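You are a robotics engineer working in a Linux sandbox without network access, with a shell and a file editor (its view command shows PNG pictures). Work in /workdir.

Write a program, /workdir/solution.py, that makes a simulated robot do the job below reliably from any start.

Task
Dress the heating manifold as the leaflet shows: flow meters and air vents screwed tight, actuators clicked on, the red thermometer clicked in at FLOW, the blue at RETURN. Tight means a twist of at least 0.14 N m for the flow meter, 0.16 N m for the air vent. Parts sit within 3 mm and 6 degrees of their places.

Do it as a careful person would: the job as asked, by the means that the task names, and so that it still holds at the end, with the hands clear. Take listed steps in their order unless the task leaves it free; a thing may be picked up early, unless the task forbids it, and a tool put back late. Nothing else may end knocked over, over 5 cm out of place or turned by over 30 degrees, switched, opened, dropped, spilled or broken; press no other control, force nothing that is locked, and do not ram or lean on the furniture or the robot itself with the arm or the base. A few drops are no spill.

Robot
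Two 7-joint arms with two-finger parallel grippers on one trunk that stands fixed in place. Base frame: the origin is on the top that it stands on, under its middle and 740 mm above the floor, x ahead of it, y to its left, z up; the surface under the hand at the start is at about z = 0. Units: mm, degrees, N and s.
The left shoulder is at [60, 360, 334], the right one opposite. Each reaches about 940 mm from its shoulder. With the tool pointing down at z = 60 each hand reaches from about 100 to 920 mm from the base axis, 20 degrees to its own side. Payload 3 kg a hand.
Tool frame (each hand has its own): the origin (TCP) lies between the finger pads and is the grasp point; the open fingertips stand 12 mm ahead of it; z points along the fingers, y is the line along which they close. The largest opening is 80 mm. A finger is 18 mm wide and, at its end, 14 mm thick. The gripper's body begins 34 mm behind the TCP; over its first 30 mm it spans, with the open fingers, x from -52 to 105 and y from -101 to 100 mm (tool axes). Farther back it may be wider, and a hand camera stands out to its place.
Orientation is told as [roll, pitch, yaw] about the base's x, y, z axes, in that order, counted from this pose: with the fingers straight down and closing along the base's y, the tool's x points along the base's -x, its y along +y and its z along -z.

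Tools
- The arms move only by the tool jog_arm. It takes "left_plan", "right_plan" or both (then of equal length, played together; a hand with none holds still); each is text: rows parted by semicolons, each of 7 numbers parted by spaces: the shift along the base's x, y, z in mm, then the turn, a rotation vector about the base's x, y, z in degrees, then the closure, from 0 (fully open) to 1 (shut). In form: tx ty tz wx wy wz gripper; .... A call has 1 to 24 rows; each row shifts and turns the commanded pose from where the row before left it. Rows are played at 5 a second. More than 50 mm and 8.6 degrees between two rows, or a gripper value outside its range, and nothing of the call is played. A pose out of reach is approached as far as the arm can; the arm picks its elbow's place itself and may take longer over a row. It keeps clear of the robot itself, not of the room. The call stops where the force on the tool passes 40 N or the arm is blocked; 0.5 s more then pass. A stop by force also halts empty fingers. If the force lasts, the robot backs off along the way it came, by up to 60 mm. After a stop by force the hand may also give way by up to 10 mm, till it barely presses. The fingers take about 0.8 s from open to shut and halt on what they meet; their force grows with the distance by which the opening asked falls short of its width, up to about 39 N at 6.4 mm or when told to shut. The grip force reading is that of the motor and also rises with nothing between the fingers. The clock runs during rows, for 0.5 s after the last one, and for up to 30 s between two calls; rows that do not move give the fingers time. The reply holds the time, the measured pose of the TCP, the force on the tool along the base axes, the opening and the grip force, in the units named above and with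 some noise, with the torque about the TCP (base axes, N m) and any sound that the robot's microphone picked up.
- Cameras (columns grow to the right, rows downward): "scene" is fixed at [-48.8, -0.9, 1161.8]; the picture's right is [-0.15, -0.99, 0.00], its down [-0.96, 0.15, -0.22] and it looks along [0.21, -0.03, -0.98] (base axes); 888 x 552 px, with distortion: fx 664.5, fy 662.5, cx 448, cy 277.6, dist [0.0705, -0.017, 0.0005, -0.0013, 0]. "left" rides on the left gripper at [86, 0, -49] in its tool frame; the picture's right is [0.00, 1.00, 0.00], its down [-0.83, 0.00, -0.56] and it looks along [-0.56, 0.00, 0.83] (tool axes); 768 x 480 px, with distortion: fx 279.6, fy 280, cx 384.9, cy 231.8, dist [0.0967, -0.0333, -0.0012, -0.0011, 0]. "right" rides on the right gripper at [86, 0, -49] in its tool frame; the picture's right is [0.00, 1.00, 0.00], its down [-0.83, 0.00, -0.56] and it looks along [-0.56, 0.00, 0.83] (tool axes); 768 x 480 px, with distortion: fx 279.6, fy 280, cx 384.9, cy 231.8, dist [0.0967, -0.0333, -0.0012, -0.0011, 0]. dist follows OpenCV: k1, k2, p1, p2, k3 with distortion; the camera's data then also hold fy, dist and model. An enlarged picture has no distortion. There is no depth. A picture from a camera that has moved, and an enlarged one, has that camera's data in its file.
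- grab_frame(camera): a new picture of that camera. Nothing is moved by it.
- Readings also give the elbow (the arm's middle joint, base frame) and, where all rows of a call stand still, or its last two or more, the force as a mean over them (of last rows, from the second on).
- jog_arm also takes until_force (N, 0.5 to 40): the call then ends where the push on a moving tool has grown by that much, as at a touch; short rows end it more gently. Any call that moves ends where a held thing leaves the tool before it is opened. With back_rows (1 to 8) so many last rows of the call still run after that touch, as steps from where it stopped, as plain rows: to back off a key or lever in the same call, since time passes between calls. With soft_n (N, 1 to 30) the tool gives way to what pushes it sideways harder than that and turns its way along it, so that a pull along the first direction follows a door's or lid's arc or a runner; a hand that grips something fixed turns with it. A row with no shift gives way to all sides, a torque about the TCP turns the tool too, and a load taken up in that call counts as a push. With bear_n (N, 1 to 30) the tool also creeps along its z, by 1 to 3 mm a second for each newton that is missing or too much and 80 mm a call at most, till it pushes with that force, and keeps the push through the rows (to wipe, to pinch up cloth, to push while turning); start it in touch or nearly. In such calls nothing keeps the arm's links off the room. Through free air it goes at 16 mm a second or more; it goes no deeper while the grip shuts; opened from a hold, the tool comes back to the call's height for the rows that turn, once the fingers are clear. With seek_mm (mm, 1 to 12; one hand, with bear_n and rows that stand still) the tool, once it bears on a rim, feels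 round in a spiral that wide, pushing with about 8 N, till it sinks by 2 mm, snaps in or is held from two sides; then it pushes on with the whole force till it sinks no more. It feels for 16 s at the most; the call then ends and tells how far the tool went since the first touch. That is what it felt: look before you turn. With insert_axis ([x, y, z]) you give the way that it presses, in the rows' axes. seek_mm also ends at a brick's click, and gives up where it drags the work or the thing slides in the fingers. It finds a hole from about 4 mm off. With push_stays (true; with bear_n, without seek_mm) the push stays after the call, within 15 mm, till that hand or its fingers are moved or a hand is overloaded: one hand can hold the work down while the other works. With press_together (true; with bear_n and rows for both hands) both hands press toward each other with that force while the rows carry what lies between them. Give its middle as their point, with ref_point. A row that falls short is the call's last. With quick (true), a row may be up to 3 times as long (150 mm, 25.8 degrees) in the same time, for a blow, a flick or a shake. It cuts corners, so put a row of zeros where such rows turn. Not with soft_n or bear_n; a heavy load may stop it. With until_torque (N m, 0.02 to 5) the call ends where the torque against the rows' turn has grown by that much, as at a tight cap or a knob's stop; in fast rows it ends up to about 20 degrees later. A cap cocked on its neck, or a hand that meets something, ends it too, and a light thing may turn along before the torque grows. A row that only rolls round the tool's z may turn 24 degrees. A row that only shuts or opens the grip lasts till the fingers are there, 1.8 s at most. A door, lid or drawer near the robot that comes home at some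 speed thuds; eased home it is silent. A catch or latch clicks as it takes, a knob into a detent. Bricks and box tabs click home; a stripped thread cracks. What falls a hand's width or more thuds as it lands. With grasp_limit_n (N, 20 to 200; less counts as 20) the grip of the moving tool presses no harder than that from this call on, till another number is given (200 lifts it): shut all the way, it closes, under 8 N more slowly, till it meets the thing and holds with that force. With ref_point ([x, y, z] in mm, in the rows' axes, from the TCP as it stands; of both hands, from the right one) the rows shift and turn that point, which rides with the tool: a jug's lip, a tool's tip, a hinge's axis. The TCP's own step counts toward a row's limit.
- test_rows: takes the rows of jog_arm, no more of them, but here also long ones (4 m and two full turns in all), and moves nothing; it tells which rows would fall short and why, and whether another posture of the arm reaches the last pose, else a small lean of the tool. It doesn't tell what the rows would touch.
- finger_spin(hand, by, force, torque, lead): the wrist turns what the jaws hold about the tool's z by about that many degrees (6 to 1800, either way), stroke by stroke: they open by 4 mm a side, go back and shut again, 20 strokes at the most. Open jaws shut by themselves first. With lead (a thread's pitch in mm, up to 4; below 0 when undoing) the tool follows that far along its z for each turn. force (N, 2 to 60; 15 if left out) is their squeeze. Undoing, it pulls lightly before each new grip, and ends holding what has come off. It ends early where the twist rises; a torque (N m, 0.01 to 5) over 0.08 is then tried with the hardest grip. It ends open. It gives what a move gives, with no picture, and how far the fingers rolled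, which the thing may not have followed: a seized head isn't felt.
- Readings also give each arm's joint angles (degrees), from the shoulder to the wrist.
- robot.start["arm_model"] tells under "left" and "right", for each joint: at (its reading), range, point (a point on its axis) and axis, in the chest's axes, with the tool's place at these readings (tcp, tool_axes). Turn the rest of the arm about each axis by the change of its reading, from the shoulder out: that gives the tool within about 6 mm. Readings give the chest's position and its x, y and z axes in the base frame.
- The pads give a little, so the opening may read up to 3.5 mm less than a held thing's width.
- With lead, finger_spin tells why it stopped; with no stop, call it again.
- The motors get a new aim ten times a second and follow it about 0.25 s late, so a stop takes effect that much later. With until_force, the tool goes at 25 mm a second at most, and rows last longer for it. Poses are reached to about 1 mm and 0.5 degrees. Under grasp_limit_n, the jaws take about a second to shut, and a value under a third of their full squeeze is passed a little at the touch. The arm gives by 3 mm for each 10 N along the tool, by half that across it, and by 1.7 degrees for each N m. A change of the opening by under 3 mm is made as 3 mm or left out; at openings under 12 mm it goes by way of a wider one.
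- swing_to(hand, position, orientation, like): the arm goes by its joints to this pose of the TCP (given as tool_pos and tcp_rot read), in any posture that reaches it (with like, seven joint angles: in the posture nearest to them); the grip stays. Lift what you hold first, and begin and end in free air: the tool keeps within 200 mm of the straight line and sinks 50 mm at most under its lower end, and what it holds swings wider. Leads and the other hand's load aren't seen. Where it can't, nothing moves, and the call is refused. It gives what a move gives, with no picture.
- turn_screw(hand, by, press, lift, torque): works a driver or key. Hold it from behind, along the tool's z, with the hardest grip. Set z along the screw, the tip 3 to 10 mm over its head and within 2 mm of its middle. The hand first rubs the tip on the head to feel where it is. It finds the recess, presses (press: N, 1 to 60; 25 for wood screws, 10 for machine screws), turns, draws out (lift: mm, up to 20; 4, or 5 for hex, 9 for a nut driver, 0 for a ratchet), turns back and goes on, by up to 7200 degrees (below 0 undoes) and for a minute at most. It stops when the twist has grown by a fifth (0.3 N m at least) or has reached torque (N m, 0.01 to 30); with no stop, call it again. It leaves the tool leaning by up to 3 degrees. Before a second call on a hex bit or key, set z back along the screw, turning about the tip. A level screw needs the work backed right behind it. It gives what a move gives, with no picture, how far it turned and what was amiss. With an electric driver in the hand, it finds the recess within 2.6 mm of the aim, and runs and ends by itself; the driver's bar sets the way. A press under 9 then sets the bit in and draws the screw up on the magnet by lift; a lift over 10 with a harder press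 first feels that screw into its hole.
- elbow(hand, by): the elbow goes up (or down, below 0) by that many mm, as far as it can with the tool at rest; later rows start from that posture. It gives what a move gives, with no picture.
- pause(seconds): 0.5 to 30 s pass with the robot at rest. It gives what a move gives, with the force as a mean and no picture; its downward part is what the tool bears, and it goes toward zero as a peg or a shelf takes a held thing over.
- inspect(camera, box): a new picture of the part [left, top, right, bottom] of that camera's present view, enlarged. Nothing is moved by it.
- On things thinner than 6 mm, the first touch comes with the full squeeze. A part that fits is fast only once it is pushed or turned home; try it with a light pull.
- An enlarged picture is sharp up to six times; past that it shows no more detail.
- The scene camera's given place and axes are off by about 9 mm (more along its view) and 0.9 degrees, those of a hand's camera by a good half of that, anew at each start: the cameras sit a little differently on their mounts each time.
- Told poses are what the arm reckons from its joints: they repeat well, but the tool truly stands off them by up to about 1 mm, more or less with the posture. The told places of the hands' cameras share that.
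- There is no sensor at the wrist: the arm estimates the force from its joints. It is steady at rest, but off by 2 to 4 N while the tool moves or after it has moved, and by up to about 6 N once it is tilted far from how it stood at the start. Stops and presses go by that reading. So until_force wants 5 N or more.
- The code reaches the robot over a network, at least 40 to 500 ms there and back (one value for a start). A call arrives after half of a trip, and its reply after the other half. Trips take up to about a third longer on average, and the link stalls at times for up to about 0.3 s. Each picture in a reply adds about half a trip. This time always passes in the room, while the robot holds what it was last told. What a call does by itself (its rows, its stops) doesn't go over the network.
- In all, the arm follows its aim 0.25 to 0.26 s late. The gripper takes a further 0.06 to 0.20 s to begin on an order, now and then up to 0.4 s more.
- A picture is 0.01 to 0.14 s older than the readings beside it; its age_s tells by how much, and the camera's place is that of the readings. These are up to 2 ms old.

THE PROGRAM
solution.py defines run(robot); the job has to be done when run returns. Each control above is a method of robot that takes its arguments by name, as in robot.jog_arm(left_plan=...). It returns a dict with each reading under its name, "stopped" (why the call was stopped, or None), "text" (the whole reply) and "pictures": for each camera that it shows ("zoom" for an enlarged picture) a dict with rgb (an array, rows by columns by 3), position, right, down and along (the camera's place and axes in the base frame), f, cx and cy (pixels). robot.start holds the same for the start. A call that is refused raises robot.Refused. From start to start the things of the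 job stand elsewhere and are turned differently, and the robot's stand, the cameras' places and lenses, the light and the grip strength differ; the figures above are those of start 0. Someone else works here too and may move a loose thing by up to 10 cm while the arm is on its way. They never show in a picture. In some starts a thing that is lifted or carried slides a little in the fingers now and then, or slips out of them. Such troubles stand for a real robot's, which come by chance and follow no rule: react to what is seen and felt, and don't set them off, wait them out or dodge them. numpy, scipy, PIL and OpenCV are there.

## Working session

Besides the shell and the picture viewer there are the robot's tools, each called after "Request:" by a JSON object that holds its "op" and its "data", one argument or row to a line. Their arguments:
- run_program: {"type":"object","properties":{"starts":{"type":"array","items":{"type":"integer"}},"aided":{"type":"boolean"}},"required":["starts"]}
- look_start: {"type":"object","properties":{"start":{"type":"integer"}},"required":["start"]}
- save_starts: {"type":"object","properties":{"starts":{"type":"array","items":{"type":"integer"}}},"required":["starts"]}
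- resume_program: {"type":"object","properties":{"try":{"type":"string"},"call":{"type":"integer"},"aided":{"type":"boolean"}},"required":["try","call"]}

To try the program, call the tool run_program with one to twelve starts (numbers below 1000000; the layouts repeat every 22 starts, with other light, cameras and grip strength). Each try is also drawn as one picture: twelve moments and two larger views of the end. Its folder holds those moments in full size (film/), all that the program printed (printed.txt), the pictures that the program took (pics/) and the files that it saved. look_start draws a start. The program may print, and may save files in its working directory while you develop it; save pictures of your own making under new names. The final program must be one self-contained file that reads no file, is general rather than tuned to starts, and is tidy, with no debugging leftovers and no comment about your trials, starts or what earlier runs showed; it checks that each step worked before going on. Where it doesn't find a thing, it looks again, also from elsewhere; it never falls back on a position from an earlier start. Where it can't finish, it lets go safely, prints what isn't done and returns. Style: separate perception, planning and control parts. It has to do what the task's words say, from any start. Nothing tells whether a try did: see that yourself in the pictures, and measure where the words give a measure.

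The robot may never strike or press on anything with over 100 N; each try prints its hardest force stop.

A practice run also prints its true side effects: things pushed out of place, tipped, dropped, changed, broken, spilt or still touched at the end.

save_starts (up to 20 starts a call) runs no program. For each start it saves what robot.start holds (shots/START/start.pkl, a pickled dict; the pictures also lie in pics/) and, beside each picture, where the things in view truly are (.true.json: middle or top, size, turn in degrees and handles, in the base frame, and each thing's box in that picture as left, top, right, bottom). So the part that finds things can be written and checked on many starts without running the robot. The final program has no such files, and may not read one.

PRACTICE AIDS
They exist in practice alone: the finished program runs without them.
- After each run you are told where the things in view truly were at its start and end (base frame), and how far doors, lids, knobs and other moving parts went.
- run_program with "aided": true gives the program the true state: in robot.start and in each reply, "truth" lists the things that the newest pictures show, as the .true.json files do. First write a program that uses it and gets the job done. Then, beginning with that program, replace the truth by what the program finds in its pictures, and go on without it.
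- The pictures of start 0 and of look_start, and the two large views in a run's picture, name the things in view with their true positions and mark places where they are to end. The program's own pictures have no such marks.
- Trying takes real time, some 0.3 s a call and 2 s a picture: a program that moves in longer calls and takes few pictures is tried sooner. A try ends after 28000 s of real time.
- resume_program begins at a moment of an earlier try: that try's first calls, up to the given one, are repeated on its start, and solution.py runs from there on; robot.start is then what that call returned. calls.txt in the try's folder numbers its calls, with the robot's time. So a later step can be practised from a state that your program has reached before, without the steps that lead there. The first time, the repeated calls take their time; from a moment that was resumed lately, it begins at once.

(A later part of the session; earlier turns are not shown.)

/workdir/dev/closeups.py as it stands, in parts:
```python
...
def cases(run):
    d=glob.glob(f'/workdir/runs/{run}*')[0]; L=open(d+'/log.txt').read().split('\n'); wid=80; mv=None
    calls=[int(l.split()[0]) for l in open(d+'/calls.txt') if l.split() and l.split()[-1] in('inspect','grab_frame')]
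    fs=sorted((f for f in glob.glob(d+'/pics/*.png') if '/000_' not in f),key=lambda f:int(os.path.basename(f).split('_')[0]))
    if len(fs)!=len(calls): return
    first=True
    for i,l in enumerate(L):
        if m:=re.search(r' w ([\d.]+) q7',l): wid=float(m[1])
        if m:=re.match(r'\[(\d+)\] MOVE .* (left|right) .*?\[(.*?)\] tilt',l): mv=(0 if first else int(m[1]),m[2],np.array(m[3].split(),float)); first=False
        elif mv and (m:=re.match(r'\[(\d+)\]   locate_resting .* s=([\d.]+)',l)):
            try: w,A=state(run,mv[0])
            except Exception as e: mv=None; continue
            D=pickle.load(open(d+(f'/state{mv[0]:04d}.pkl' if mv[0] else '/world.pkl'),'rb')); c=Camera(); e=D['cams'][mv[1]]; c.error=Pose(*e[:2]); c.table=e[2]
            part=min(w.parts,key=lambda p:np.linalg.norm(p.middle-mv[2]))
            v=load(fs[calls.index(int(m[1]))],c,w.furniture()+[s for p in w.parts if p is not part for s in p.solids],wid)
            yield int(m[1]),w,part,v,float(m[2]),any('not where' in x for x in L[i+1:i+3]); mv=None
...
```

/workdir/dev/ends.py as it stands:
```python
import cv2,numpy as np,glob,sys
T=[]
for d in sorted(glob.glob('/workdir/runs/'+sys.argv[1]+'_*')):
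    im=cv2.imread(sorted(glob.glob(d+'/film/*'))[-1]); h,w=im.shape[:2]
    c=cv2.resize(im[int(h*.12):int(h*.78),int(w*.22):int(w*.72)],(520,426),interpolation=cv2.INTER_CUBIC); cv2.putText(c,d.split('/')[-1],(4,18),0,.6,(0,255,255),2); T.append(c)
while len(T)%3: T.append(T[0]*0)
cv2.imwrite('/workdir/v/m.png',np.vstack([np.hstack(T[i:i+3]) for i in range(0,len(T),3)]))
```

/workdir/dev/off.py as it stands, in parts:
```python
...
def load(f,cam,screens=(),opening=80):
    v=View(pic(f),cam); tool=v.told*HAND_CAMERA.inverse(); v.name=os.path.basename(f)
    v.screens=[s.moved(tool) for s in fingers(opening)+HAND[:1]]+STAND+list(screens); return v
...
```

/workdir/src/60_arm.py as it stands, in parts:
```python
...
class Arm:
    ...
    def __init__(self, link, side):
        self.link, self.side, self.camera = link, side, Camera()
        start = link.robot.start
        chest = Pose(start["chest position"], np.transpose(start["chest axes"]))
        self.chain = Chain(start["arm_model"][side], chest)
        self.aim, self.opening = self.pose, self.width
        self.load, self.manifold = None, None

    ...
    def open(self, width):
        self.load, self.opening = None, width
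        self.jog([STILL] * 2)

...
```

Request:
{"op": "run_program", "data": {
  "starts": [125,127,128,129,130]
}}

```text
start 125: the program ran to its end; ended at 2283 s after 1114 calls; force stops 0; side effects: none; picture: runs/074_start125/film.png
truly, at the start (base frame, mm): locking collar middle [170.0, -78.0, 8.0], turned 101.0 degrees; adapter ring middle [503.0, -264.0, 6.0], turned 118.0 degrees; locking collar middle [170.0, 242.0, 8.0], turned 173.0 degrees; adapter ring middle [454.0, -415.0, 6.0], turned 14.0 degrees; locking collar middle [189.0, 75.0, 8.0], turned -150.0 degrees; adapter ring middle [135.0, -244.0, 6.0], turned 114.0 degrees; locking collar middle [210.0, 350.0, 8.0], turned -45.0 degrees; adapter ring middle [125.0, -167.0, 6.0], turned -42.0 degrees; flow meter middle [340.0, 213.0, 11.0], turned -11.0 degrees; valve actuator middle [265.0, -272.0, 21.0], turned 90.0 degrees; flow meter middle [233.0, 203.0, 11.0], turned -171.0 degrees; valve actuator middle [320.0, -396.0, 27.0], turned -108.0 degrees; flow meter middle [414.0, 195.0, 28.0], turned -112.0 degrees; valve actuator middle [394.0, -291.0, 21.0], turned 57.0 degrees; flow meter middle [374.0, 303.0, 11.0], turned 143.0 degrees; valve actuator middle [581.0, -334.0, 21.0], turned -95.0 degrees
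truly, at the end (base frame, mm): locking collar middle [375.0, -15.0, 74.0], turned 176.0 degrees; locking collar middle [375.0, -65.0, 74.0], turned 70.0 degrees; locking collar middle [375.0, -115.0, 74.0], turned -131.0 degrees; adapter ring middle [285.0, -115.0, 72.0], turned -145.0 degrees; locking collar middle [376.0, 35.0, 74.0], turned -125.0 degrees; flow meter middle [375.0, -65.0, 94.0], turned -129.0 degrees; valve actuator middle [285.0, -115.0, 93.0], turned 121.0 degrees; flow meter middle [375.0, -115.0, 94.0], turned -47.0 degrees; valve actuator middle [285.0, 35.0, 93.0], turned -132.0 degrees; flow meter middle [375.0, 35.0, 94.0], turned -118.0 degrees; valve actuator middle [285.0, -65.0, 93.0], turned 47.0 degrees; flow meter middle [375.0, -15.0, 94.0], turned -42.0 degrees; valve actuator middle [285.0, -15.0, 93.0], turned 115.0 degrees; air vent middle [285.0, -180.0, 93.0], turned -69.0 degrees; red thermometer middle [375.0, 104.0, 84.0], turned -84.0 degrees; air vent middle [375.0, -180.0, 93.0], turned -51.0 degrees
Trying again: the air vent slipped out of the fingers.
Trying again: the air vent slipped out of the fingers.
Trying again: the actuator slipped out of the fingers.
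The manifold is dressed.

start 127: the program ran to its end; ended at 2255 s after 1099 calls; force stops 0; side effects: none; picture: runs/074_start127/film.png
truly, at the start (base frame, mm): locking collar middle [289.0, 246.0, 8.0], turned -158.0 degrees; adapter ring middle [263.0, -429.0, 6.0], turned 4.0 degrees; locking collar middle [226.0, 216.0, 8.0], turned 16.0 degrees; locking collar middle [99.0, 6.0, 8.0], turned -109.0 degrees; adapter ring middle [426.0, -548.0, 6.0], turned -76.0 degrees; locking collar middle [159.0, 210.0, 8.0], turned 141.0 degrees; adapter ring middle [191.0, -174.0, 6.0], turned -35.0 degrees; flow meter middle [307.0, 157.0, 11.0], turned 78.0 degrees; valve actuator middle [344.0, -387.0, 21.0], turned -155.0 degrees; flow meter middle [463.0, 69.0, 11.0], turned -140.0 degrees; valve actuator middle [332.0, -477.0, 21.0], turned 146.0 degrees; flow meter middle [377.0, 85.0, 11.0], turned -27.0 degrees; valve actuator middle [425.0, -383.0, 27.0], turned -88.0 degrees; flow meter middle [490.0, 210.0, 11.0], turned 99.0 degrees; valve actuator middle [425.0, -460.0, 27.0], turned -51.0 degrees; air vent middle [473.0, -221.0, 27.0], turned -100.0 degrees
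truly, at the end (base frame, mm): locking collar middle [375.0, -65.0, 74.0], turned 159.0 degrees; adapter ring middle [285.0, -215.0, 72.0], turned -94.0 degrees; locking collar middle [375.0, -116.0, 74.0], turned -50.0 degrees; locking collar middle [375.0, -215.0, 74.0], turned -152.0 degrees; locking collar middle [375.0, -165.0, 74.0], turned 11.0 degrees; flow meter middle [375.0, -115.0, 94.0], turned -96.0 degrees; valve actuator middle [285.0, -165.0, 93.0], turned -59.0 degrees; flow meter middle [375.0, -165.0, 94.0], turned -73.0 degrees; valve actuator middle [285.0, -215.0, 93.0], turned 166.0 degrees; flow meter middle [375.0, -215.0, 94.0], turned 5.0 degrees; valve actuator middle [285.0, -115.0, 93.0], turned -56.0 degrees; flow meter middle [375.0, -65.0, 94.0], turned -108.0 degrees; valve actuator middle [285.0, -65.0, 93.0], turned 15.0 degrees; air vent middle [375.0, -280.0, 93.0], turned 86.0 degrees; red thermometer middle [375.0, 4.0, 84.0], turned -84.0 degrees; air vent middle [285.0, -280.0, 93.0], turned -153.0 degrees
Trying again: the actuator slipped out of the fingers.
Trying again: the actuator slipped out of the fingers.
The manifold is dressed.

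start 128: the program ran to its end; ended at 2263 s after 1118 calls; force stops 0; side effects: none; picture: runs/074_start128/film.png
truly, at the start (base frame, mm): locking collar middle [42.0, 200.0, 8.0], turned -120.0 degrees; adapter ring middle [194.0, -73.0, 6.0], turned -128.0 degrees; locking collar middle [352.0, 371.0, 8.0], turned 89.0 degrees; adapter ring middle [182.0, -136.0, 6.0], turned -159.0 degrees; locking collar middle [542.0, 234.0, 8.0], turned 42.0 degrees; adapter ring middle [172.0, -230.0, 6.0], turned 17.0 degrees; locking collar middle [441.0, 267.0, 8.0], turned 155.0 degrees; adapter ring middle [416.0, -270.0, 6.0], turned -164.0 degrees; flow meter middle [277.0, 206.0, 11.0], turned 164.0 degrees; valve actuator middle [351.0, -320.0, 21.0], turned 148.0 degrees; flow meter middle [135.0, 171.0, 11.0], turned 172.0 degrees; valve actuator middle [209.0, -305.0, 21.0], turned -158.0 degrees; flow meter middle [378.0, 190.0, 11.0], turned -165.0 degrees; valve actuator middle [451.0, -331.0, 27.0], turned -91.0 degrees; flow meter middle [367.0, 297.0, 28.0], turned -112.0 degrees; valve actuator middle [530.0, -385.0, 21.0], turned 123.0 degrees
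truly, at the end (base frame, mm): locking collar middle [375.0, -116.0, 74.0], turned -160.0 degrees; adapter ring middle [285.0, -115.0, 72.0], turned 45.0 degrees; locking collar middle [375.0, -16.0, 74.0], turned 80.0 degrees; locking collar middle [375.0, -65.0, 74.0], turned -48.0 degrees; locking collar middle [375.0, 35.0, 74.0], turned 49.0 degrees; flow meter middle [375.0, -15.0, 94.0], turned 40.0 degrees; valve actuator middle [285.0, -15.0, 93.0], turned -55.0 degrees; flow meter middle [375.0, -65.0, 94.0], turned 39.0 degrees; valve actuator middle [285.0, -115.0, 93.0], turned -18.0 degrees; flow meter middle [375.0, -115.0, 94.0], turned 57.0 degrees; valve actuator middle [285.0, 35.0, 93.0], turned -43.0 degrees; flow meter middle [375.0, 35.0, 94.0], turned -118.0 degrees; valve actuator middle [285.0, -65.0, 93.0], turned 32.0 degrees; air vent middle [285.0, -180.0, 93.0], turned -98.0 degrees; red thermometer middle [375.0, 104.0, 84.0], turned 162.0 degrees; air vent middle [375.0, -180.0, 93.0], turned -57.0 degrees
Trying again: the air vent slipped out of the fingers.
Trying again: the locking collar slipped out of the fingers.
Trying again: the actuator slipped out of the fingers.
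The manifold is dressed.

start 129: the program ran to its end; ended at 2078 s after 888 calls; force stops 0; side effects: none; picture: runs/074_start129/film.png
truly, at the start (base frame, mm): locking collar middle [239.0, 202.0, 8.0], turned -172.0 degrees; adapter ring middle [143.0, -236.0, 6.0], turned -151.0 degrees; locking collar middle [273.0, 255.0, 8.0], turned -6.0 degrees; adapter ring middle [424.0, -476.0, 6.0], turned 99.0 degrees; locking collar middle [166.0, -41.0, 8.0], turned 7.0 degrees; adapter ring middle [191.0, 69.0, 6.0], turned -45.0 degrees; locking collar middle [482.0, 184.0, 8.0], turned 1.0 degrees; adapter ring middle [152.0, -99.0, 6.0], turned 7.0 degrees; flow meter middle [296.0, 205.0, 28.0], turned -76.0 degrees; valve actuator middle [242.0, -290.0, 27.0], turned -88.0 degrees; flow meter middle [337.0, 265.0, 11.0], turned -137.0 degrees; valve actuator middle [350.0, -335.0, 27.0], turned -82.0 degrees; flow meter middle [352.0, 179.0, 28.0], turned -79.0 degrees; valve actuator middle [560.0, -325.0, 21.0], turned 10.0 degrees; flow meter middle [449.0, 339.0, 11.0], turned -74.0 degrees; valve actuator middle [497.0, -424.0, 21.0], turned -124.0 degrees
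truly, at the end (base frame, mm): locking collar middle [375.0, -65.0, 74.0], turned 147.0 degrees; adapter ring middle [285.0, -115.0, 72.0], turned -101.0 degrees; locking collar middle [375.0, -15.0, 74.0], turned -48.0 degrees; adapter ring middle [286.0, 35.0, 72.0], turned -140.0 degrees; locking collar middle [375.0, -115.0, 74.0], turned 15.0 degrees; adapter ring middle [285.0, -15.0, 72.0], turned -165.0 degrees; locking collar middle [375.0, 36.0, 74.0], turned -119.0 degrees; adapter ring middle [285.0, -66.0, 72.0], turned 175.0 degrees; flow meter middle [375.0, -15.0, 94.0], turned -58.0 degrees; valve actuator middle [285.0, -15.0, 93.0], turned -44.0 degrees; flow meter middle [375.0, -115.0, 94.0], turned -42.0 degrees; valve actuator middle [285.0, 35.0, 93.0], turned -46.0 degrees; flow meter middle [375.0, 35.0, 94.0], turned -144.0 degrees; valve actuator middle [285.0, -115.0, 93.0], turned 52.0 degrees; flow meter middle [375.0, -65.0, 94.0], turned 79.0 degrees; valve actuator middle [285.0, -65.0, 93.0], turned 113.0 degrees
The manifold is dressed.

start 130: the program ran to its end; ended at 3434 s after 1433 calls; force stops 0; side effects: none; picture: runs/074_start130/film.png
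truly, at the start (base frame, mm): locking collar middle [75.0, -61.0, 8.0], turned -60.0 degrees; adapter ring middle [440.0, -525.0, 6.0], turned 131.0 degrees; locking collar middle [354.0, 300.0, 8.0], turned 40.0 degrees; adapter ring middle [188.0, -213.0, 6.0], turned -103.0 degrees; locking collar middle [102.0, 139.0, 8.0], turned 72.0 degrees; adapter ring middle [200.0, -432.0, 6.0], turned -69.0 degrees; locking collar middle [551.0, 153.0, 8.0], turned 82.0 degrees; adapter ring middle [170.0, -491.0, 6.0], turned -87.0 degrees; flow meter middle [306.0, 102.0, 11.0], turned -171.0 degrees; valve actuator middle [339.0, -360.0, 21.0], turned -94.0 degrees; flow meter middle [248.0, 154.0, 11.0], turned -166.0 degrees; valve actuator middle [329.0, -451.0, 21.0], turned -140.0 degrees; flow meter middle [392.0, 133.0, 28.0], turned -111.0 degrees; valve actuator middle [430.0, -380.0, 21.0], turned -41.0 degrees; flow meter middle [468.0, 133.0, 11.0], turned -88.0 degrees; valve actuator middle [588.0, -436.0, 21.0], turned -131.0 degrees
truly, at the end (base frame, mm): locking collar middle [375.0, -215.0, 74.0], turned -71.0 degrees; locking collar middle [375.0, -65.0, 74.0], turned 59.0 degrees; locking collar middle [376.0, -165.0, 74.0], turned 92.0 degrees; locking collar middle [375.0, -114.0, 74.0], turned 20.0 degrees; flow meter middle [375.0, -165.0, 94.0], turned -4.0 degrees; valve actuator middle [285.0, -65.0, 93.0], turned -123.0 degrees; flow meter middle [375.0, -215.0, 94.0], turned -175.0 degrees; valve actuator middle [285.0, -215.0, 93.0], turned 37.0 degrees; flow meter middle [375.0, -65.0, 94.0], turned 81.0 degrees; valve actuator middle [285.0, -115.0, 93.0], turned 93.0 degrees; flow meter middle [375.0, -115.0, 94.0], turned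 10.0 degrees; valve actuator middle [285.0, -165.0, 93.0], turned 14.0 degrees; air vent middle [375.0, -280.0, 93.0], turned -96.0 degrees; red thermometer middle [375.0, 4.0, 84.0], turned -84.0 degrees; air vent middle [285.0, -280.0, 93.0], turned 68.0 degrees; blue thermometer middle [285.0, 4.0, 84.0], turned 76.0 degrees
Trying again: the air vent is not where it was expected.
Trying again: the flow meter slipped out of the fingers.
Trying again: the flow meter slipped out of the fingers.
Trying again: the flow meter slipped out of the fingers.
Trying again: the actuator lies otherwise than expected.
Trying again: the actuator slipped out of the fingers.
Trying again: the actuator slipped out of the fingers.
The manifold is dressed.
```

```bash
cd /workdir && cmp solution.py /tmp/solution_clean_v8.py && echo same && ls -d runs/07[3-9]_* && python3 dev/ends.py 074
```

```text
same
runs/073_start122
runs/073_start123
runs/073_start124
runs/073_start125
runs/073_start126
runs/074_start125
runs/074_start127
runs/074_start128
runs/074_start129
runs/074_start130
```

View /workdir/v/m.png

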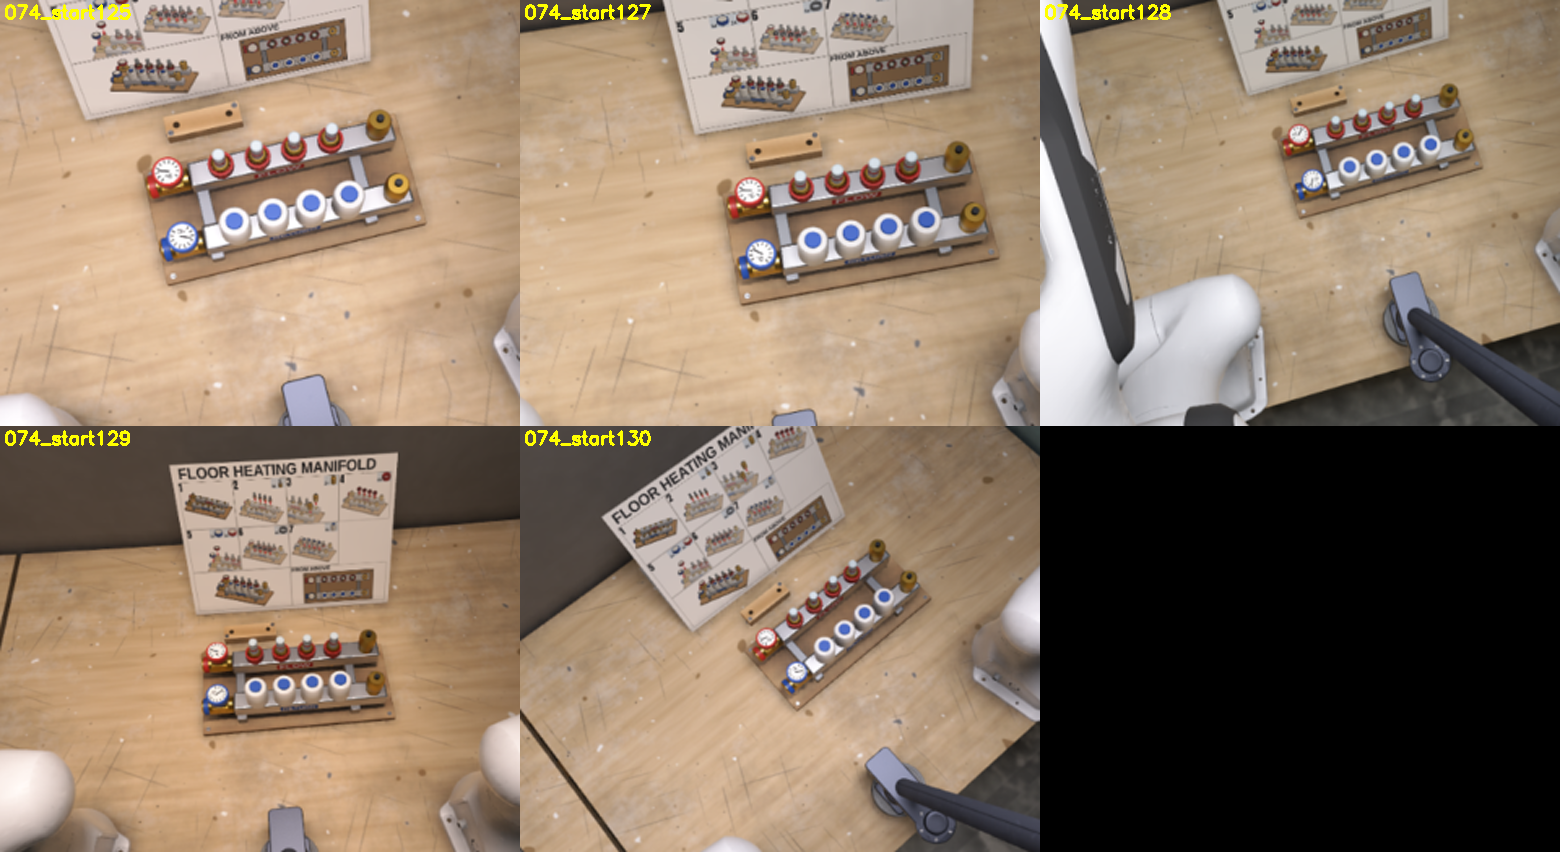

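Request:
{"op": "run_program", "data": {
  "starts": [131,132,133,134,135,136]
}}

```text
start 131: the program ran to its end; ended at 2344 s after 914 calls; force stops 0; side effects: none; picture: runs/075_start131/film.png
truly, at the start (base frame, mm): locking collar middle [180.0, -117.0, 8.0], turned 32.0 degrees; adapter ring middle [213.0, -429.0, 6.0], turned -177.0 degrees; locking collar middle [178.0, 210.0, 8.0], turned -161.0 degrees; adapter ring middle [352.0, -574.0, 6.0], turned 105.0 degrees; locking collar middle [166.0, 118.0, 8.0], turned -85.0 degrees; adapter ring middle [171.0, -248.0, 6.0], turned -14.0 degrees; locking collar middle [394.0, 210.0, 8.0], turned 13.0 degrees; adapter ring middle [441.0, -426.0, 6.0], turned 96.0 degrees; flow meter middle [250.0, 88.0, 11.0], turned 20.0 degrees; valve actuator middle [359.0, -394.0, 27.0], turned -116.0 degrees; flow meter middle [257.0, 299.0, 11.0], turned 89.0 degrees; valve actuator middle [351.0, -491.0, 21.0], turned -90.0 degrees; flow meter middle [462.0, 117.0, 11.0], turned 137.0 degrees; valve actuator middle [484.0, -335.0, 27.0], turned -98.0 degrees; flow meter middle [442.0, 281.0, 11.0], turned 38.0 degrees; valve actuator middle [455.0, -490.0, 21.0], turned -117.0 degrees
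truly, at the end (base frame, mm): locking collar middle [375.0, -215.0, 74.0], turned 134.0 degrees; adapter ring middle [285.0, -215.0, 72.0], turned -138.0 degrees; locking collar middle [376.0, -115.0, 74.0], turned 87.0 degrees; adapter ring middle [285.0, -65.0, 72.0], turned 165.0 degrees; locking collar middle [375.0, -165.0, 74.0], turned 33.0 degrees; adapter ring middle [285.0, -165.0, 72.0], turned -24.0 degrees; locking collar middle [375.0, -66.0, 74.0], turned -106.0 degrees; adapter ring middle [285.0, -115.0, 72.0], turned 117.0 degrees; flow meter middle [375.0, -165.0, 94.0], turned 27.0 degrees; valve actuator middle [285.0, -115.0, 93.0], turned -65.0 degrees; flow meter middle [375.0, -215.0, 94.0], turned 72.0 degrees; valve actuator middle [285.0, -165.0, 93.0], turned 24.0 degrees; flow meter middle [375.0, -115.0, 94.0], turned 139.0 degrees; valve actuator middle [285.0, -65.0, 93.0], turned -25.0 degrees; flow meter middle [375.0, -65.0, 94.0], turned -96.0 degrees; valve actuator middle [285.0, -215.0, 93.0], turned 24.0 degrees
The manifold is dressed.

start 132: the program ran to its end; ended at 2249 s after 1026 calls; force stops 0; side effects: none; picture: runs/075_start132/film.png
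truly, at the start (base frame, mm): locking collar middle [149.0, 119.0, 8.0], turned 125.0 degrees; adapter ring middle [254.0, -422.0, 6.0], turned 124.0 degrees; adapter ring middle [172.0, -166.0, 6.0], turned -134.0 degrees; locking collar middle [213.0, 142.0, 8.0], turned -172.0 degrees; adapter ring middle [585.0, -314.0, 6.0], turned 143.0 degrees; locking collar middle [177.0, 25.0, 8.0], turned -61.0 degrees; adapter ring middle [294.0, -322.0, 6.0], turned -150.0 degrees; flow meter middle [353.0, 126.0, 11.0], turned 136.0 degrees; valve actuator middle [368.0, -325.0, 27.0], turned -66.0 degrees; flow meter middle [213.0, 209.0, 11.0], turned -69.0 degrees; valve actuator middle [377.0, -410.0, 21.0], turned -35.0 degrees; flow meter middle [454.0, 182.0, 11.0], turned 139.0 degrees; valve actuator middle [478.0, -328.0, 21.0], turned -125.0 degrees; flow meter middle [328.0, 299.0, 11.0], turned -170.0 degrees; valve actuator middle [515.0, -504.0, 21.0], turned -98.0 degrees; air vent middle [490.0, -189.0, 27.0], turned -89.0 degrees
truly, at the end (base frame, mm): locking collar middle [375.0, -115.0, 74.0], turned -138.0 degrees; locking collar middle [375.0, -165.0, 74.0], turned -129.0 degrees; locking collar middle [375.0, -65.0, 74.0], turned 76.0 degrees; locking collar middle [375.0, -15.0, 74.0], turned -151.0 degrees; flow meter middle [375.0, -165.0, 94.0], turned -166.0 degrees; valve actuator middle [285.0, -15.0, 93.0], turned 30.0 degrees; flow meter middle [375.0, -115.0, 94.0], turned -122.0 degrees; valve actuator middle [285.0, -65.0, 93.0], turned 62.0 degrees; flow meter middle [375.0, -65.0, 94.0], turned -39.0 degrees; valve actuator middle [285.0, -115.0, 93.0], turned -16.0 degrees; flow meter middle [375.0, -15.0, 94.0], turned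 -126.0 degrees; valve actuator middle [285.0, -165.0, 93.0], turned -16.0 degrees; air vent middle [375.0, -230.0, 93.0], turned 117.0 degrees; red thermometer middle [375.0, 54.0, 84.0], turned -84.0 degrees; air vent middle [285.0, -230.0, 93.0], turned 20.0 degrees; blue thermometer middle [285.0, 54.0, 84.0], turned -108.0 degrees
Trying again: the air vent is not where it was expected.
The manifold is dressed.

start 133: the program ran to its end; ended at 2460 s after 1079 calls; force stops 0; side effects: none; picture: runs/075_start133/film.png
truly, at the start (base frame, mm): locking collar middle [25.0, 125.0, 8.0], turned -104.0 degrees; adapter ring middle [82.0, -138.0, 6.0], turned 173.0 degrees; locking collar middle [465.0, 212.0, 8.0], turned 6.0 degrees; adapter ring middle [122.0, -250.0, 6.0], turned -98.0 degrees; locking collar middle [139.0, -134.0, 8.0], turned 20.0 degrees; adapter ring middle [379.0, -490.0, 6.0], turned -24.0 degrees; flow meter middle [294.0, 88.0, 28.0], turned -110.0 degrees; valve actuator middle [216.0, -391.0, 27.0], turned -85.0 degrees; valve actuator middle [292.0, -433.0, 27.0], turned -96.0 degrees; flow meter middle [227.0, 86.0, 11.0], turned 178.0 degrees; valve actuator middle [381.0, -388.0, 21.0], turned -18.0 degrees; flow meter middle [354.0, 107.0, 11.0], turned 92.0 degrees; valve actuator middle [503.0, -399.0, 21.0], turned 28.0 degrees; air vent middle [404.0, -194.0, 27.0], turned -75.0 degrees; red thermometer middle [415.0, -93.0, 22.0], turned -90.0 degrees; air vent middle [416.0, -285.0, 27.0], turned -104.0 degrees
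truly, at the end (base frame, mm): locking collar middle [325.0, -216.0, 74.0], turned -124.0 degrees; adapter ring middle [235.0, -215.0, 72.0], turned -45.0 degrees; adapter ring middle [235.0, -65.0, 72.0], turned 92.0 degrees; locking collar middle [325.0, -165.0, 74.0], turned 71.0 degrees; adapter ring middle [235.0, -165.0, 72.0], turned -56.0 degrees; locking collar middle [325.0, -115.0, 74.0], turned -179.0 degrees; adapter ring middle [235.0, -115.0, 72.0], turned -95.0 degrees; flow meter middle [325.0, -65.0, 94.0], turned -176.0 degrees; valve actuator middle [235.0, -65.0, 93.0], turned 121.0 degrees; flow meter middle [325.0, -115.0, 94.0], turned -60.0 degrees; valve actuator middle [235.0, -115.0, 93.0], turned -102.0 degrees; flow meter middle [325.0, -215.0, 94.0], turned 162.0 degrees; valve actuator middle [235.0, -165.0, 93.0], turned 14.0 degrees; flow meter middle [325.0, -165.0, 94.0], turned 163.0 degrees; valve actuator middle [235.0, -215.0, 93.0], turned 20.0 degrees; air vent middle [235.0, -280.0, 93.0], turned -19.0 degrees
Trying again: the fingers did not close on the locking collar.
The manifold is dressed.

start 134: the program ran to its end; ended at 2608 s after 1094 calls; force stops 0; side effects: none; picture: runs/075_start134/film.png
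truly, at the start (base frame, mm): locking collar middle [285.0, 201.0, 8.0], turned 41.0 degrees; adapter ring middle [182.0, -540.0, 6.0], turned 145.0 degrees; locking collar middle [176.0, -33.0, 8.0], turned 33.0 degrees; adapter ring middle [324.0, -466.0, 6.0], turned -85.0 degrees; locking collar middle [171.0, -163.0, 8.0], turned 88.0 degrees; adapter ring middle [158.0, -252.0, 6.0], turned 19.0 degrees; locking collar middle [117.0, 198.0, 8.0], turned 152.0 degrees; adapter ring middle [436.0, -235.0, 6.0], turned -11.0 degrees; flow meter middle [290.0, 112.0, 11.0], turned 57.0 degrees; valve actuator middle [252.0, -410.0, 21.0], turned 106.0 degrees; flow meter middle [515.0, 206.0, 11.0], turned 55.0 degrees; valve actuator middle [321.0, -590.0, 21.0], turned -18.0 degrees; flow meter middle [388.0, 115.0, 11.0], turned 127.0 degrees; valve actuator middle [546.0, -407.0, 21.0], turned -149.0 degrees; flow meter middle [400.0, 239.0, 11.0], turned 170.0 degrees; valve actuator middle [453.0, -417.0, 21.0], turned -80.0 degrees
truly, at the end (base frame, mm): locking collar middle [374.0, -66.0, 74.0], turned 59.0 degrees; locking collar middle [375.0, -115.0, 74.0], turned 52.0 degrees; adapter ring middle [284.0, -115.0, 72.0], turned 55.0 degrees; locking collar middle [375.0, -165.0, 74.0], turned -82.0 degrees; adapter ring middle [285.0, -215.0, 72.0], turned 123.0 degrees; locking collar middle [375.0, -215.0, 74.0], turned 134.0 degrees; adapter ring middle [285.0, -65.0, 72.0], turned 99.0 degrees; flow meter middle [375.0, -65.0, 94.0], turned -102.0 degrees; valve actuator middle [285.0, -165.0, 93.0], turned -54.0 degrees; flow meter middle [375.0, -115.0, 94.0], turned -41.0 degrees; valve actuator middle [285.0, -115.0, 93.0], turned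 93.0 degrees; flow meter middle [375.0, -215.0, 94.0], turned -86.0 degrees; valve actuator middle [285.0, -215.0, 93.0], turned -5.0 degrees; flow meter middle [375.0, -165.0, 94.0], turned 34.0 degrees; valve actuator middle [285.0, -65.0, 93.0], turned 56.0 degrees; air vent middle [285.0, -280.0, 93.0], turned -157.0 degrees
Trying again: the flow meter slipped out of the fingers.
Trying again: the flow meter slipped out of the fingers.
Trying again: the flow meter slipped out of the fingers.
Trying again: the adapter ring slipped out of the fingers.
Trying again: the adapter ring slipped out of the fingers.
The manifold is dressed.

start 135: the program ran to its end; ended at 2191 s after 997 calls; force stops 0; side effects: none; picture: runs/075_start135/film.png
truly, at the start (base frame, mm): locking collar middle [289.0, 329.0, 8.0], turned -180.0 degrees; locking collar middle [394.0, 364.0, 8.0], turned -179.0 degrees; adapter ring middle [89.0, -227.0, 6.0], turned 85.0 degrees; adapter ring middle [549.0, -264.0, 6.0], turned 72.0 degrees; locking collar middle [476.0, 386.0, 8.0], turned 14.0 degrees; adapter ring middle [104.0, 7.0, 6.0], turned 20.0 degrees; flow meter middle [351.0, 287.0, 28.0], turned -122.0 degrees; flow meter middle [231.0, 361.0, 11.0], turned -114.0 degrees; flow meter middle [447.0, 311.0, 28.0], turned -55.0 degrees; valve actuator middle [449.0, -216.0, 21.0], turned -90.0 degrees; flow meter middle [286.0, 379.0, 28.0], turned -85.0 degrees; valve actuator middle [442.0, -301.0, 21.0], turned 44.0 degrees; air vent middle [474.0, 0.0, 16.0], turned 45.0 degrees; red thermometer middle [465.0, 107.0, 22.0], turned -90.0 degrees; air vent middle [458.0, -126.0, 16.0], turned 66.0 degrees; blue thermometer middle [466.0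, 228.0, 16.0], turned -41.0 degrees
truly, at the end (base frame, mm): locking collar middle [375.0, 35.0, 74.0], turned 108.0 degrees; locking collar middle [375.0, 85.0, 74.0], turned 169.0 degrees; locking collar middle [374.0, -14.0, 74.0], turned 24.0 degrees; locking collar middle [375.0, 135.0, 74.0], turned -105.0 degrees; flow meter middle [375.0, 135.0, 94.0], turned 172.0 degrees; valve actuator middle [285.0, 135.0, 93.0], turned -156.0 degrees; flow meter middle [375.0, -15.0, 94.0], turned 137.0 degrees; valve actuator middle [285.0, 85.0, 93.0], turned -57.0 degrees; flow meter middle [375.0, 85.0, 94.0], turned -175.0 degrees; valve actuator middle [285.0, -15.0, 93.0], turned 32.0 degrees; flow meter middle [375.0, 35.0, 94.0], turned -6.0 degrees; valve actuator middle [285.0, 35.0, 93.0], turned 112.0 degrees; air vent middle [285.0, -80.0, 93.0], turned -125.0 degrees; red thermometer middle [375.0, 204.0, 84.0], turned 138.0 degrees; air vent middle [375.0, -80.0, 93.0], turned -63.0 degrees; blue thermometer middle [285.0, 204.0, 84.0], turned -43.0 degrees
Trying again: the flow meter slipped out of the fingers.
Trying again: the air vent is not where it was expected.
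Trying again: the actuator does not come up with the hand.
The manifold is dressed.

start 136: the program ran to its end; ended at 2339 s after 1036 calls; force stops 0; side effects: none; picture: runs/075_start136/film.png
truly, at the start (base frame, mm): locking collar middle [161.0, 6.0, 8.0], turned 3.0 degrees; adapter ring middle [231.0, -421.0, 6.0], turned -19.0 degrees; locking collar middle [336.0, 186.0, 8.0], turned 21.0 degrees; adapter ring middle [463.0, -316.0, 6.0], turned -49.0 degrees; adapter ring middle [567.0, -500.0, 6.0], turned -11.0 degrees; locking collar middle [165.0, -123.0, 8.0], turned -40.0 degrees; adapter ring middle [181.0, -340.0, 6.0], turned -76.0 degrees; flow meter middle [361.0, 110.0, 28.0], turned -102.0 degrees; valve actuator middle [325.0, -392.0, 21.0], turned 142.0 degrees; flow meter middle [135.0, 120.0, 11.0], turned -8.0 degrees; valve actuator middle [290.0, -547.0, 21.0], turned 30.0 degrees; flow meter middle [498.0, 76.0, 28.0], turned -121.0 degrees; valve actuator middle [418.0, -389.0, 21.0], turned -150.0 degrees; flow meter middle [262.0, 145.0, 11.0], turned -121.0 degrees; valve actuator middle [431.0, -516.0, 21.0], turned -72.0 degrees; air vent middle [477.0, -208.0, 27.0], turned -98.0 degrees
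truly, at the end (base frame, mm): locking collar middle [375.0, -215.0, 74.0], turned -81.0 degrees; locking collar middle [374.0, -65.0, 74.0], turned 39.0 degrees; locking collar middle [375.0, -115.0, 74.0], turned -58.0 degrees; adapter ring middle [285.0, -166.0, 72.0], turned 159.0 degrees; locking collar middle [375.0, -165.0, 74.0], turned 150.0 degrees; adapter ring middle [285.0, -215.0, 72.0], turned -61.0 degrees; flow meter middle [375.0, -115.0, 94.0], turned -102.0 degrees; valve actuator middle [285.0, -65.0, 93.0], turned 166.0 degrees; flow meter middle [375.0, -165.0, 94.0], turned -121.0 degrees; valve actuator middle [285.0, -165.0, 93.0], turned -37.0 degrees; flow meter middle [375.0, -65.0, 94.0], turned 173.0 degrees; valve actuator middle [285.0, -215.0, 93.0], turned -16.0 degrees; flow meter middle [375.0, -215.0, 94.0], turned -110.0 degrees; valve actuator middle [285.0, -115.0, 93.0], turned 73.0 degrees; air vent middle [285.0, -280.0, 93.0], turned -68.0 degrees; red thermometer middle [375.0, 4.0, 84.0], turned 158.0 degrees
Trying again: the actuator slipped out of the fingers.
Trying again: the actuator is not where it was expected.
The manifold is dressed.
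```

```bash
cd /workdir && cmp solution.py /tmp/solution_clean_v8.py && cmp solution.py runs/075_start136/solution.py && echo same && python3 dev/ends.py 075 && for s in 074_start127 074_start128 074_start129 074_start130 075_start131 075_start132 075_start133 075_start134 075_start135 075_start136; do echo $s slips $(grep -c "slipped" runs/$s/printed.txt) other $(grep "Trying" runs/$s/printed.txt | grep -vc slipped) $(tail -1 runs/$s/printed.txt); done
```

```text
same
074_start127 slips 2 other 0 The manifold is dressed.
074_start128 slips 3 other 0 The manifold is dressed.
074_start129 slips 0 other 0 The manifold is dressed.
074_start130 slips 5 other 2 The manifold is dressed.
075_start131 slips 0 other 0 The manifold is dressed.
075_start132 slips 0 other 1 The manifold is dressed.
075_start133 slips 0 other 1 The manifold is dressed.
075_start134 slips 5 other 0 The manifold is dressed.
075_start135 slips 1 other 2 The manifold is dressed.
075_start136 slips 1 other 1 The manifold is dressed.
```

View /workdir/v/m.png

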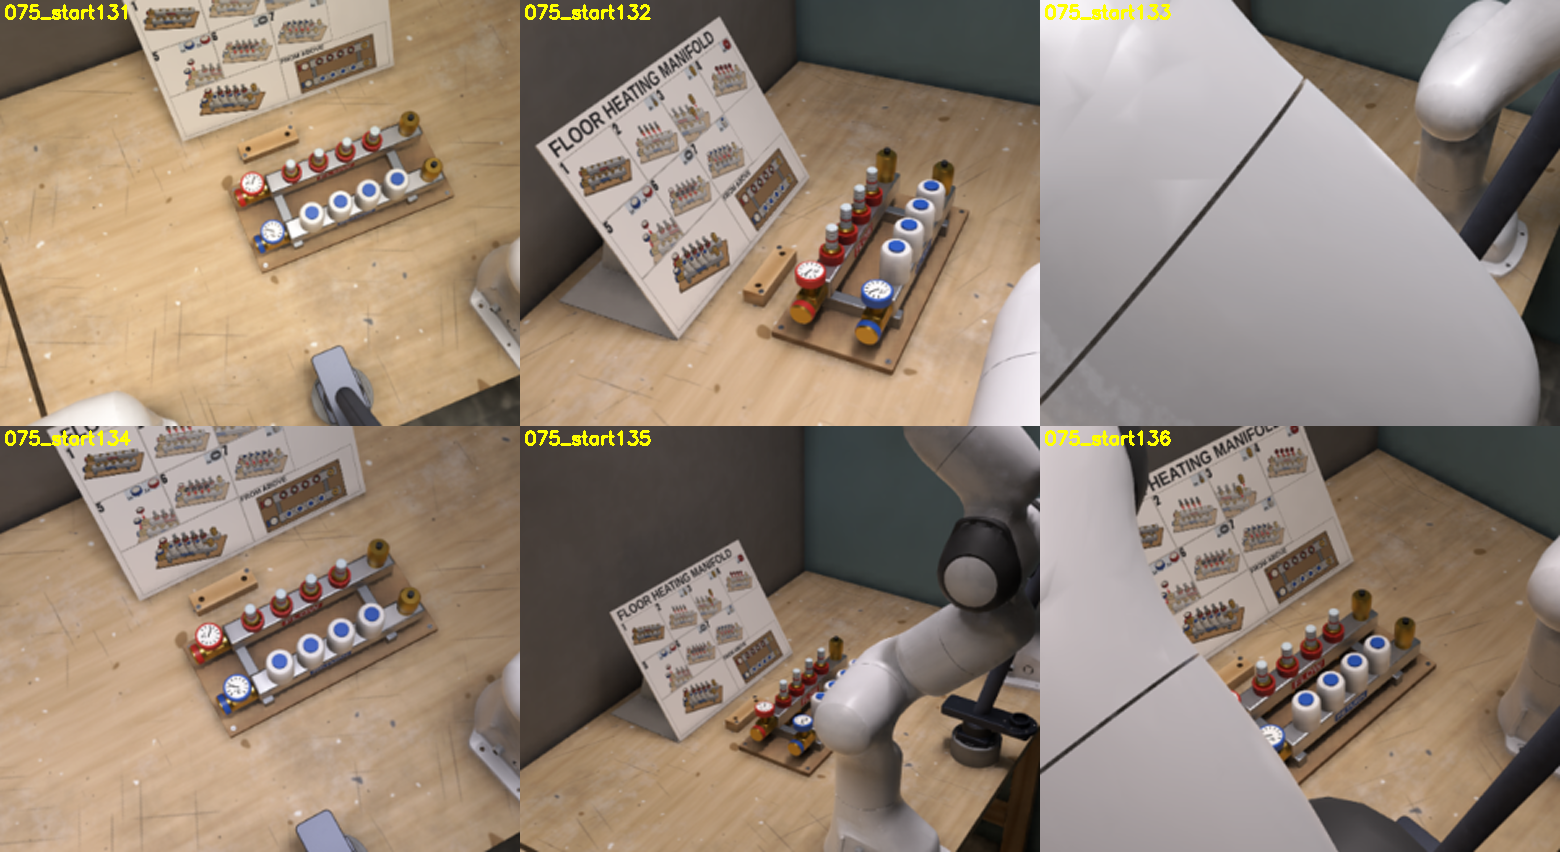

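```bash
cd /workdir && python3 - <<'E'
import glob,os,cv2,numpy as np,json
d='runs/075_start133'
fs=sorted((f for f in glob.glob(d+'/pics/*.png') if '/000_' not in f),key=lambda f:int(os.path.basename(f).split('_')[0]))
# the last picture aimed at each of the seats that the truth list leaves out
T=[]
for name,p in (('vent FLOW',[325,-280,93]),('collar 1',[325,-65,80]),('red dial',[325,4,84]),('blue dial',[235,4,84])):
    best=None
    for f in fs:
        if 'zoom' not in f: continue
        j=json.load(open(f[:-4]+'.json')); v=np.array(p)-j['position']; z=v@j['along']
        if z<=0: continue
        h,w=cv2.imread(f).shape[:2]; u=j['f']*(v@j['right'])/z+j['cx']; r=j['f']*(v@j['down'])/z+j['cy']
        if abs(u-w/2)<90 and abs(r-h/2)<90: best=f
    im=cv2.resize(cv2.imread(best)[::-1,::-1],(520,325)); cv2.putText(im,name+' '+os.path.basename(best),(4,18),0,.6,(0,255,255),2); T.append(im)
for f in sorted(glob.glob(d+'/film/*'))[-3:-1]: T.append(cv2.resize(cv2.imread(f),(520,325)))
cv2.imwrite('v/m.png',np.vstack([np.hstack(T[:3]),np.hstack(T[3:])]))
E
```

```text
(no output)
```

View /workdir/v/m.png

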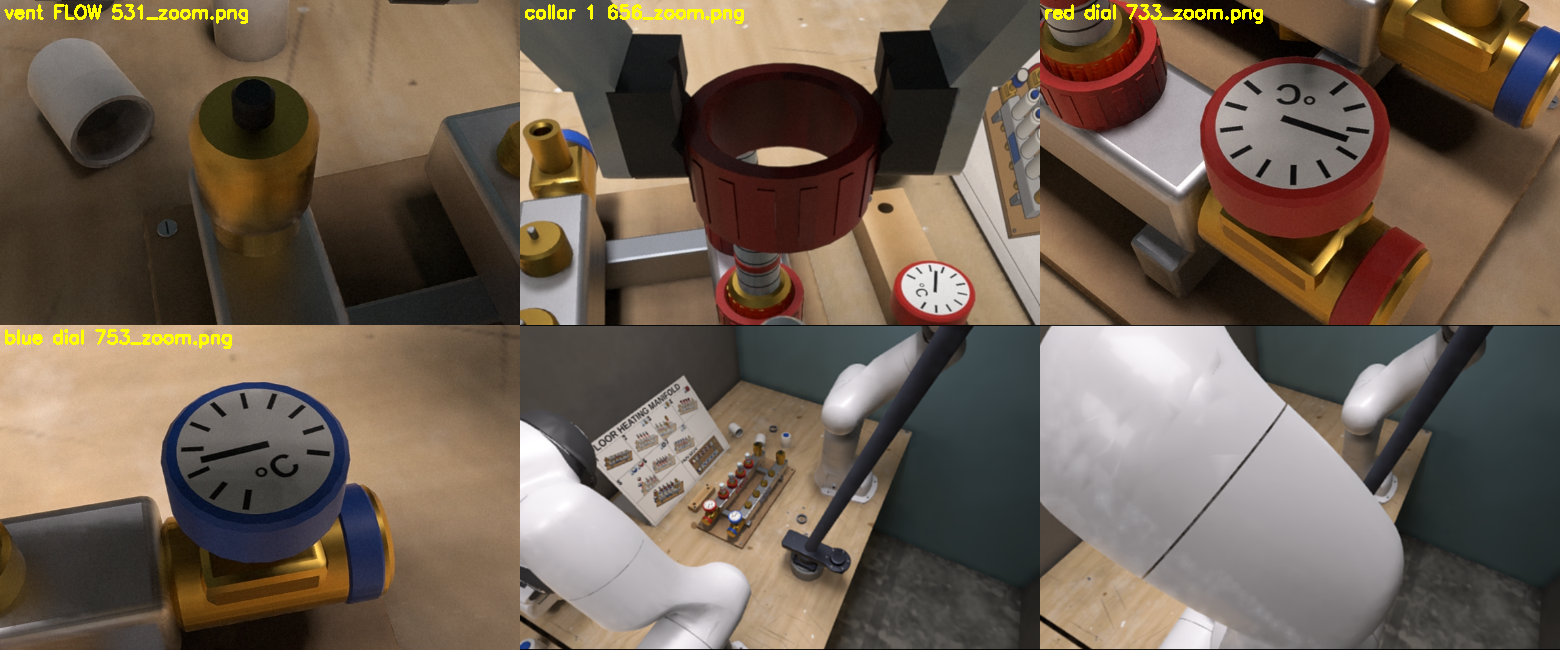

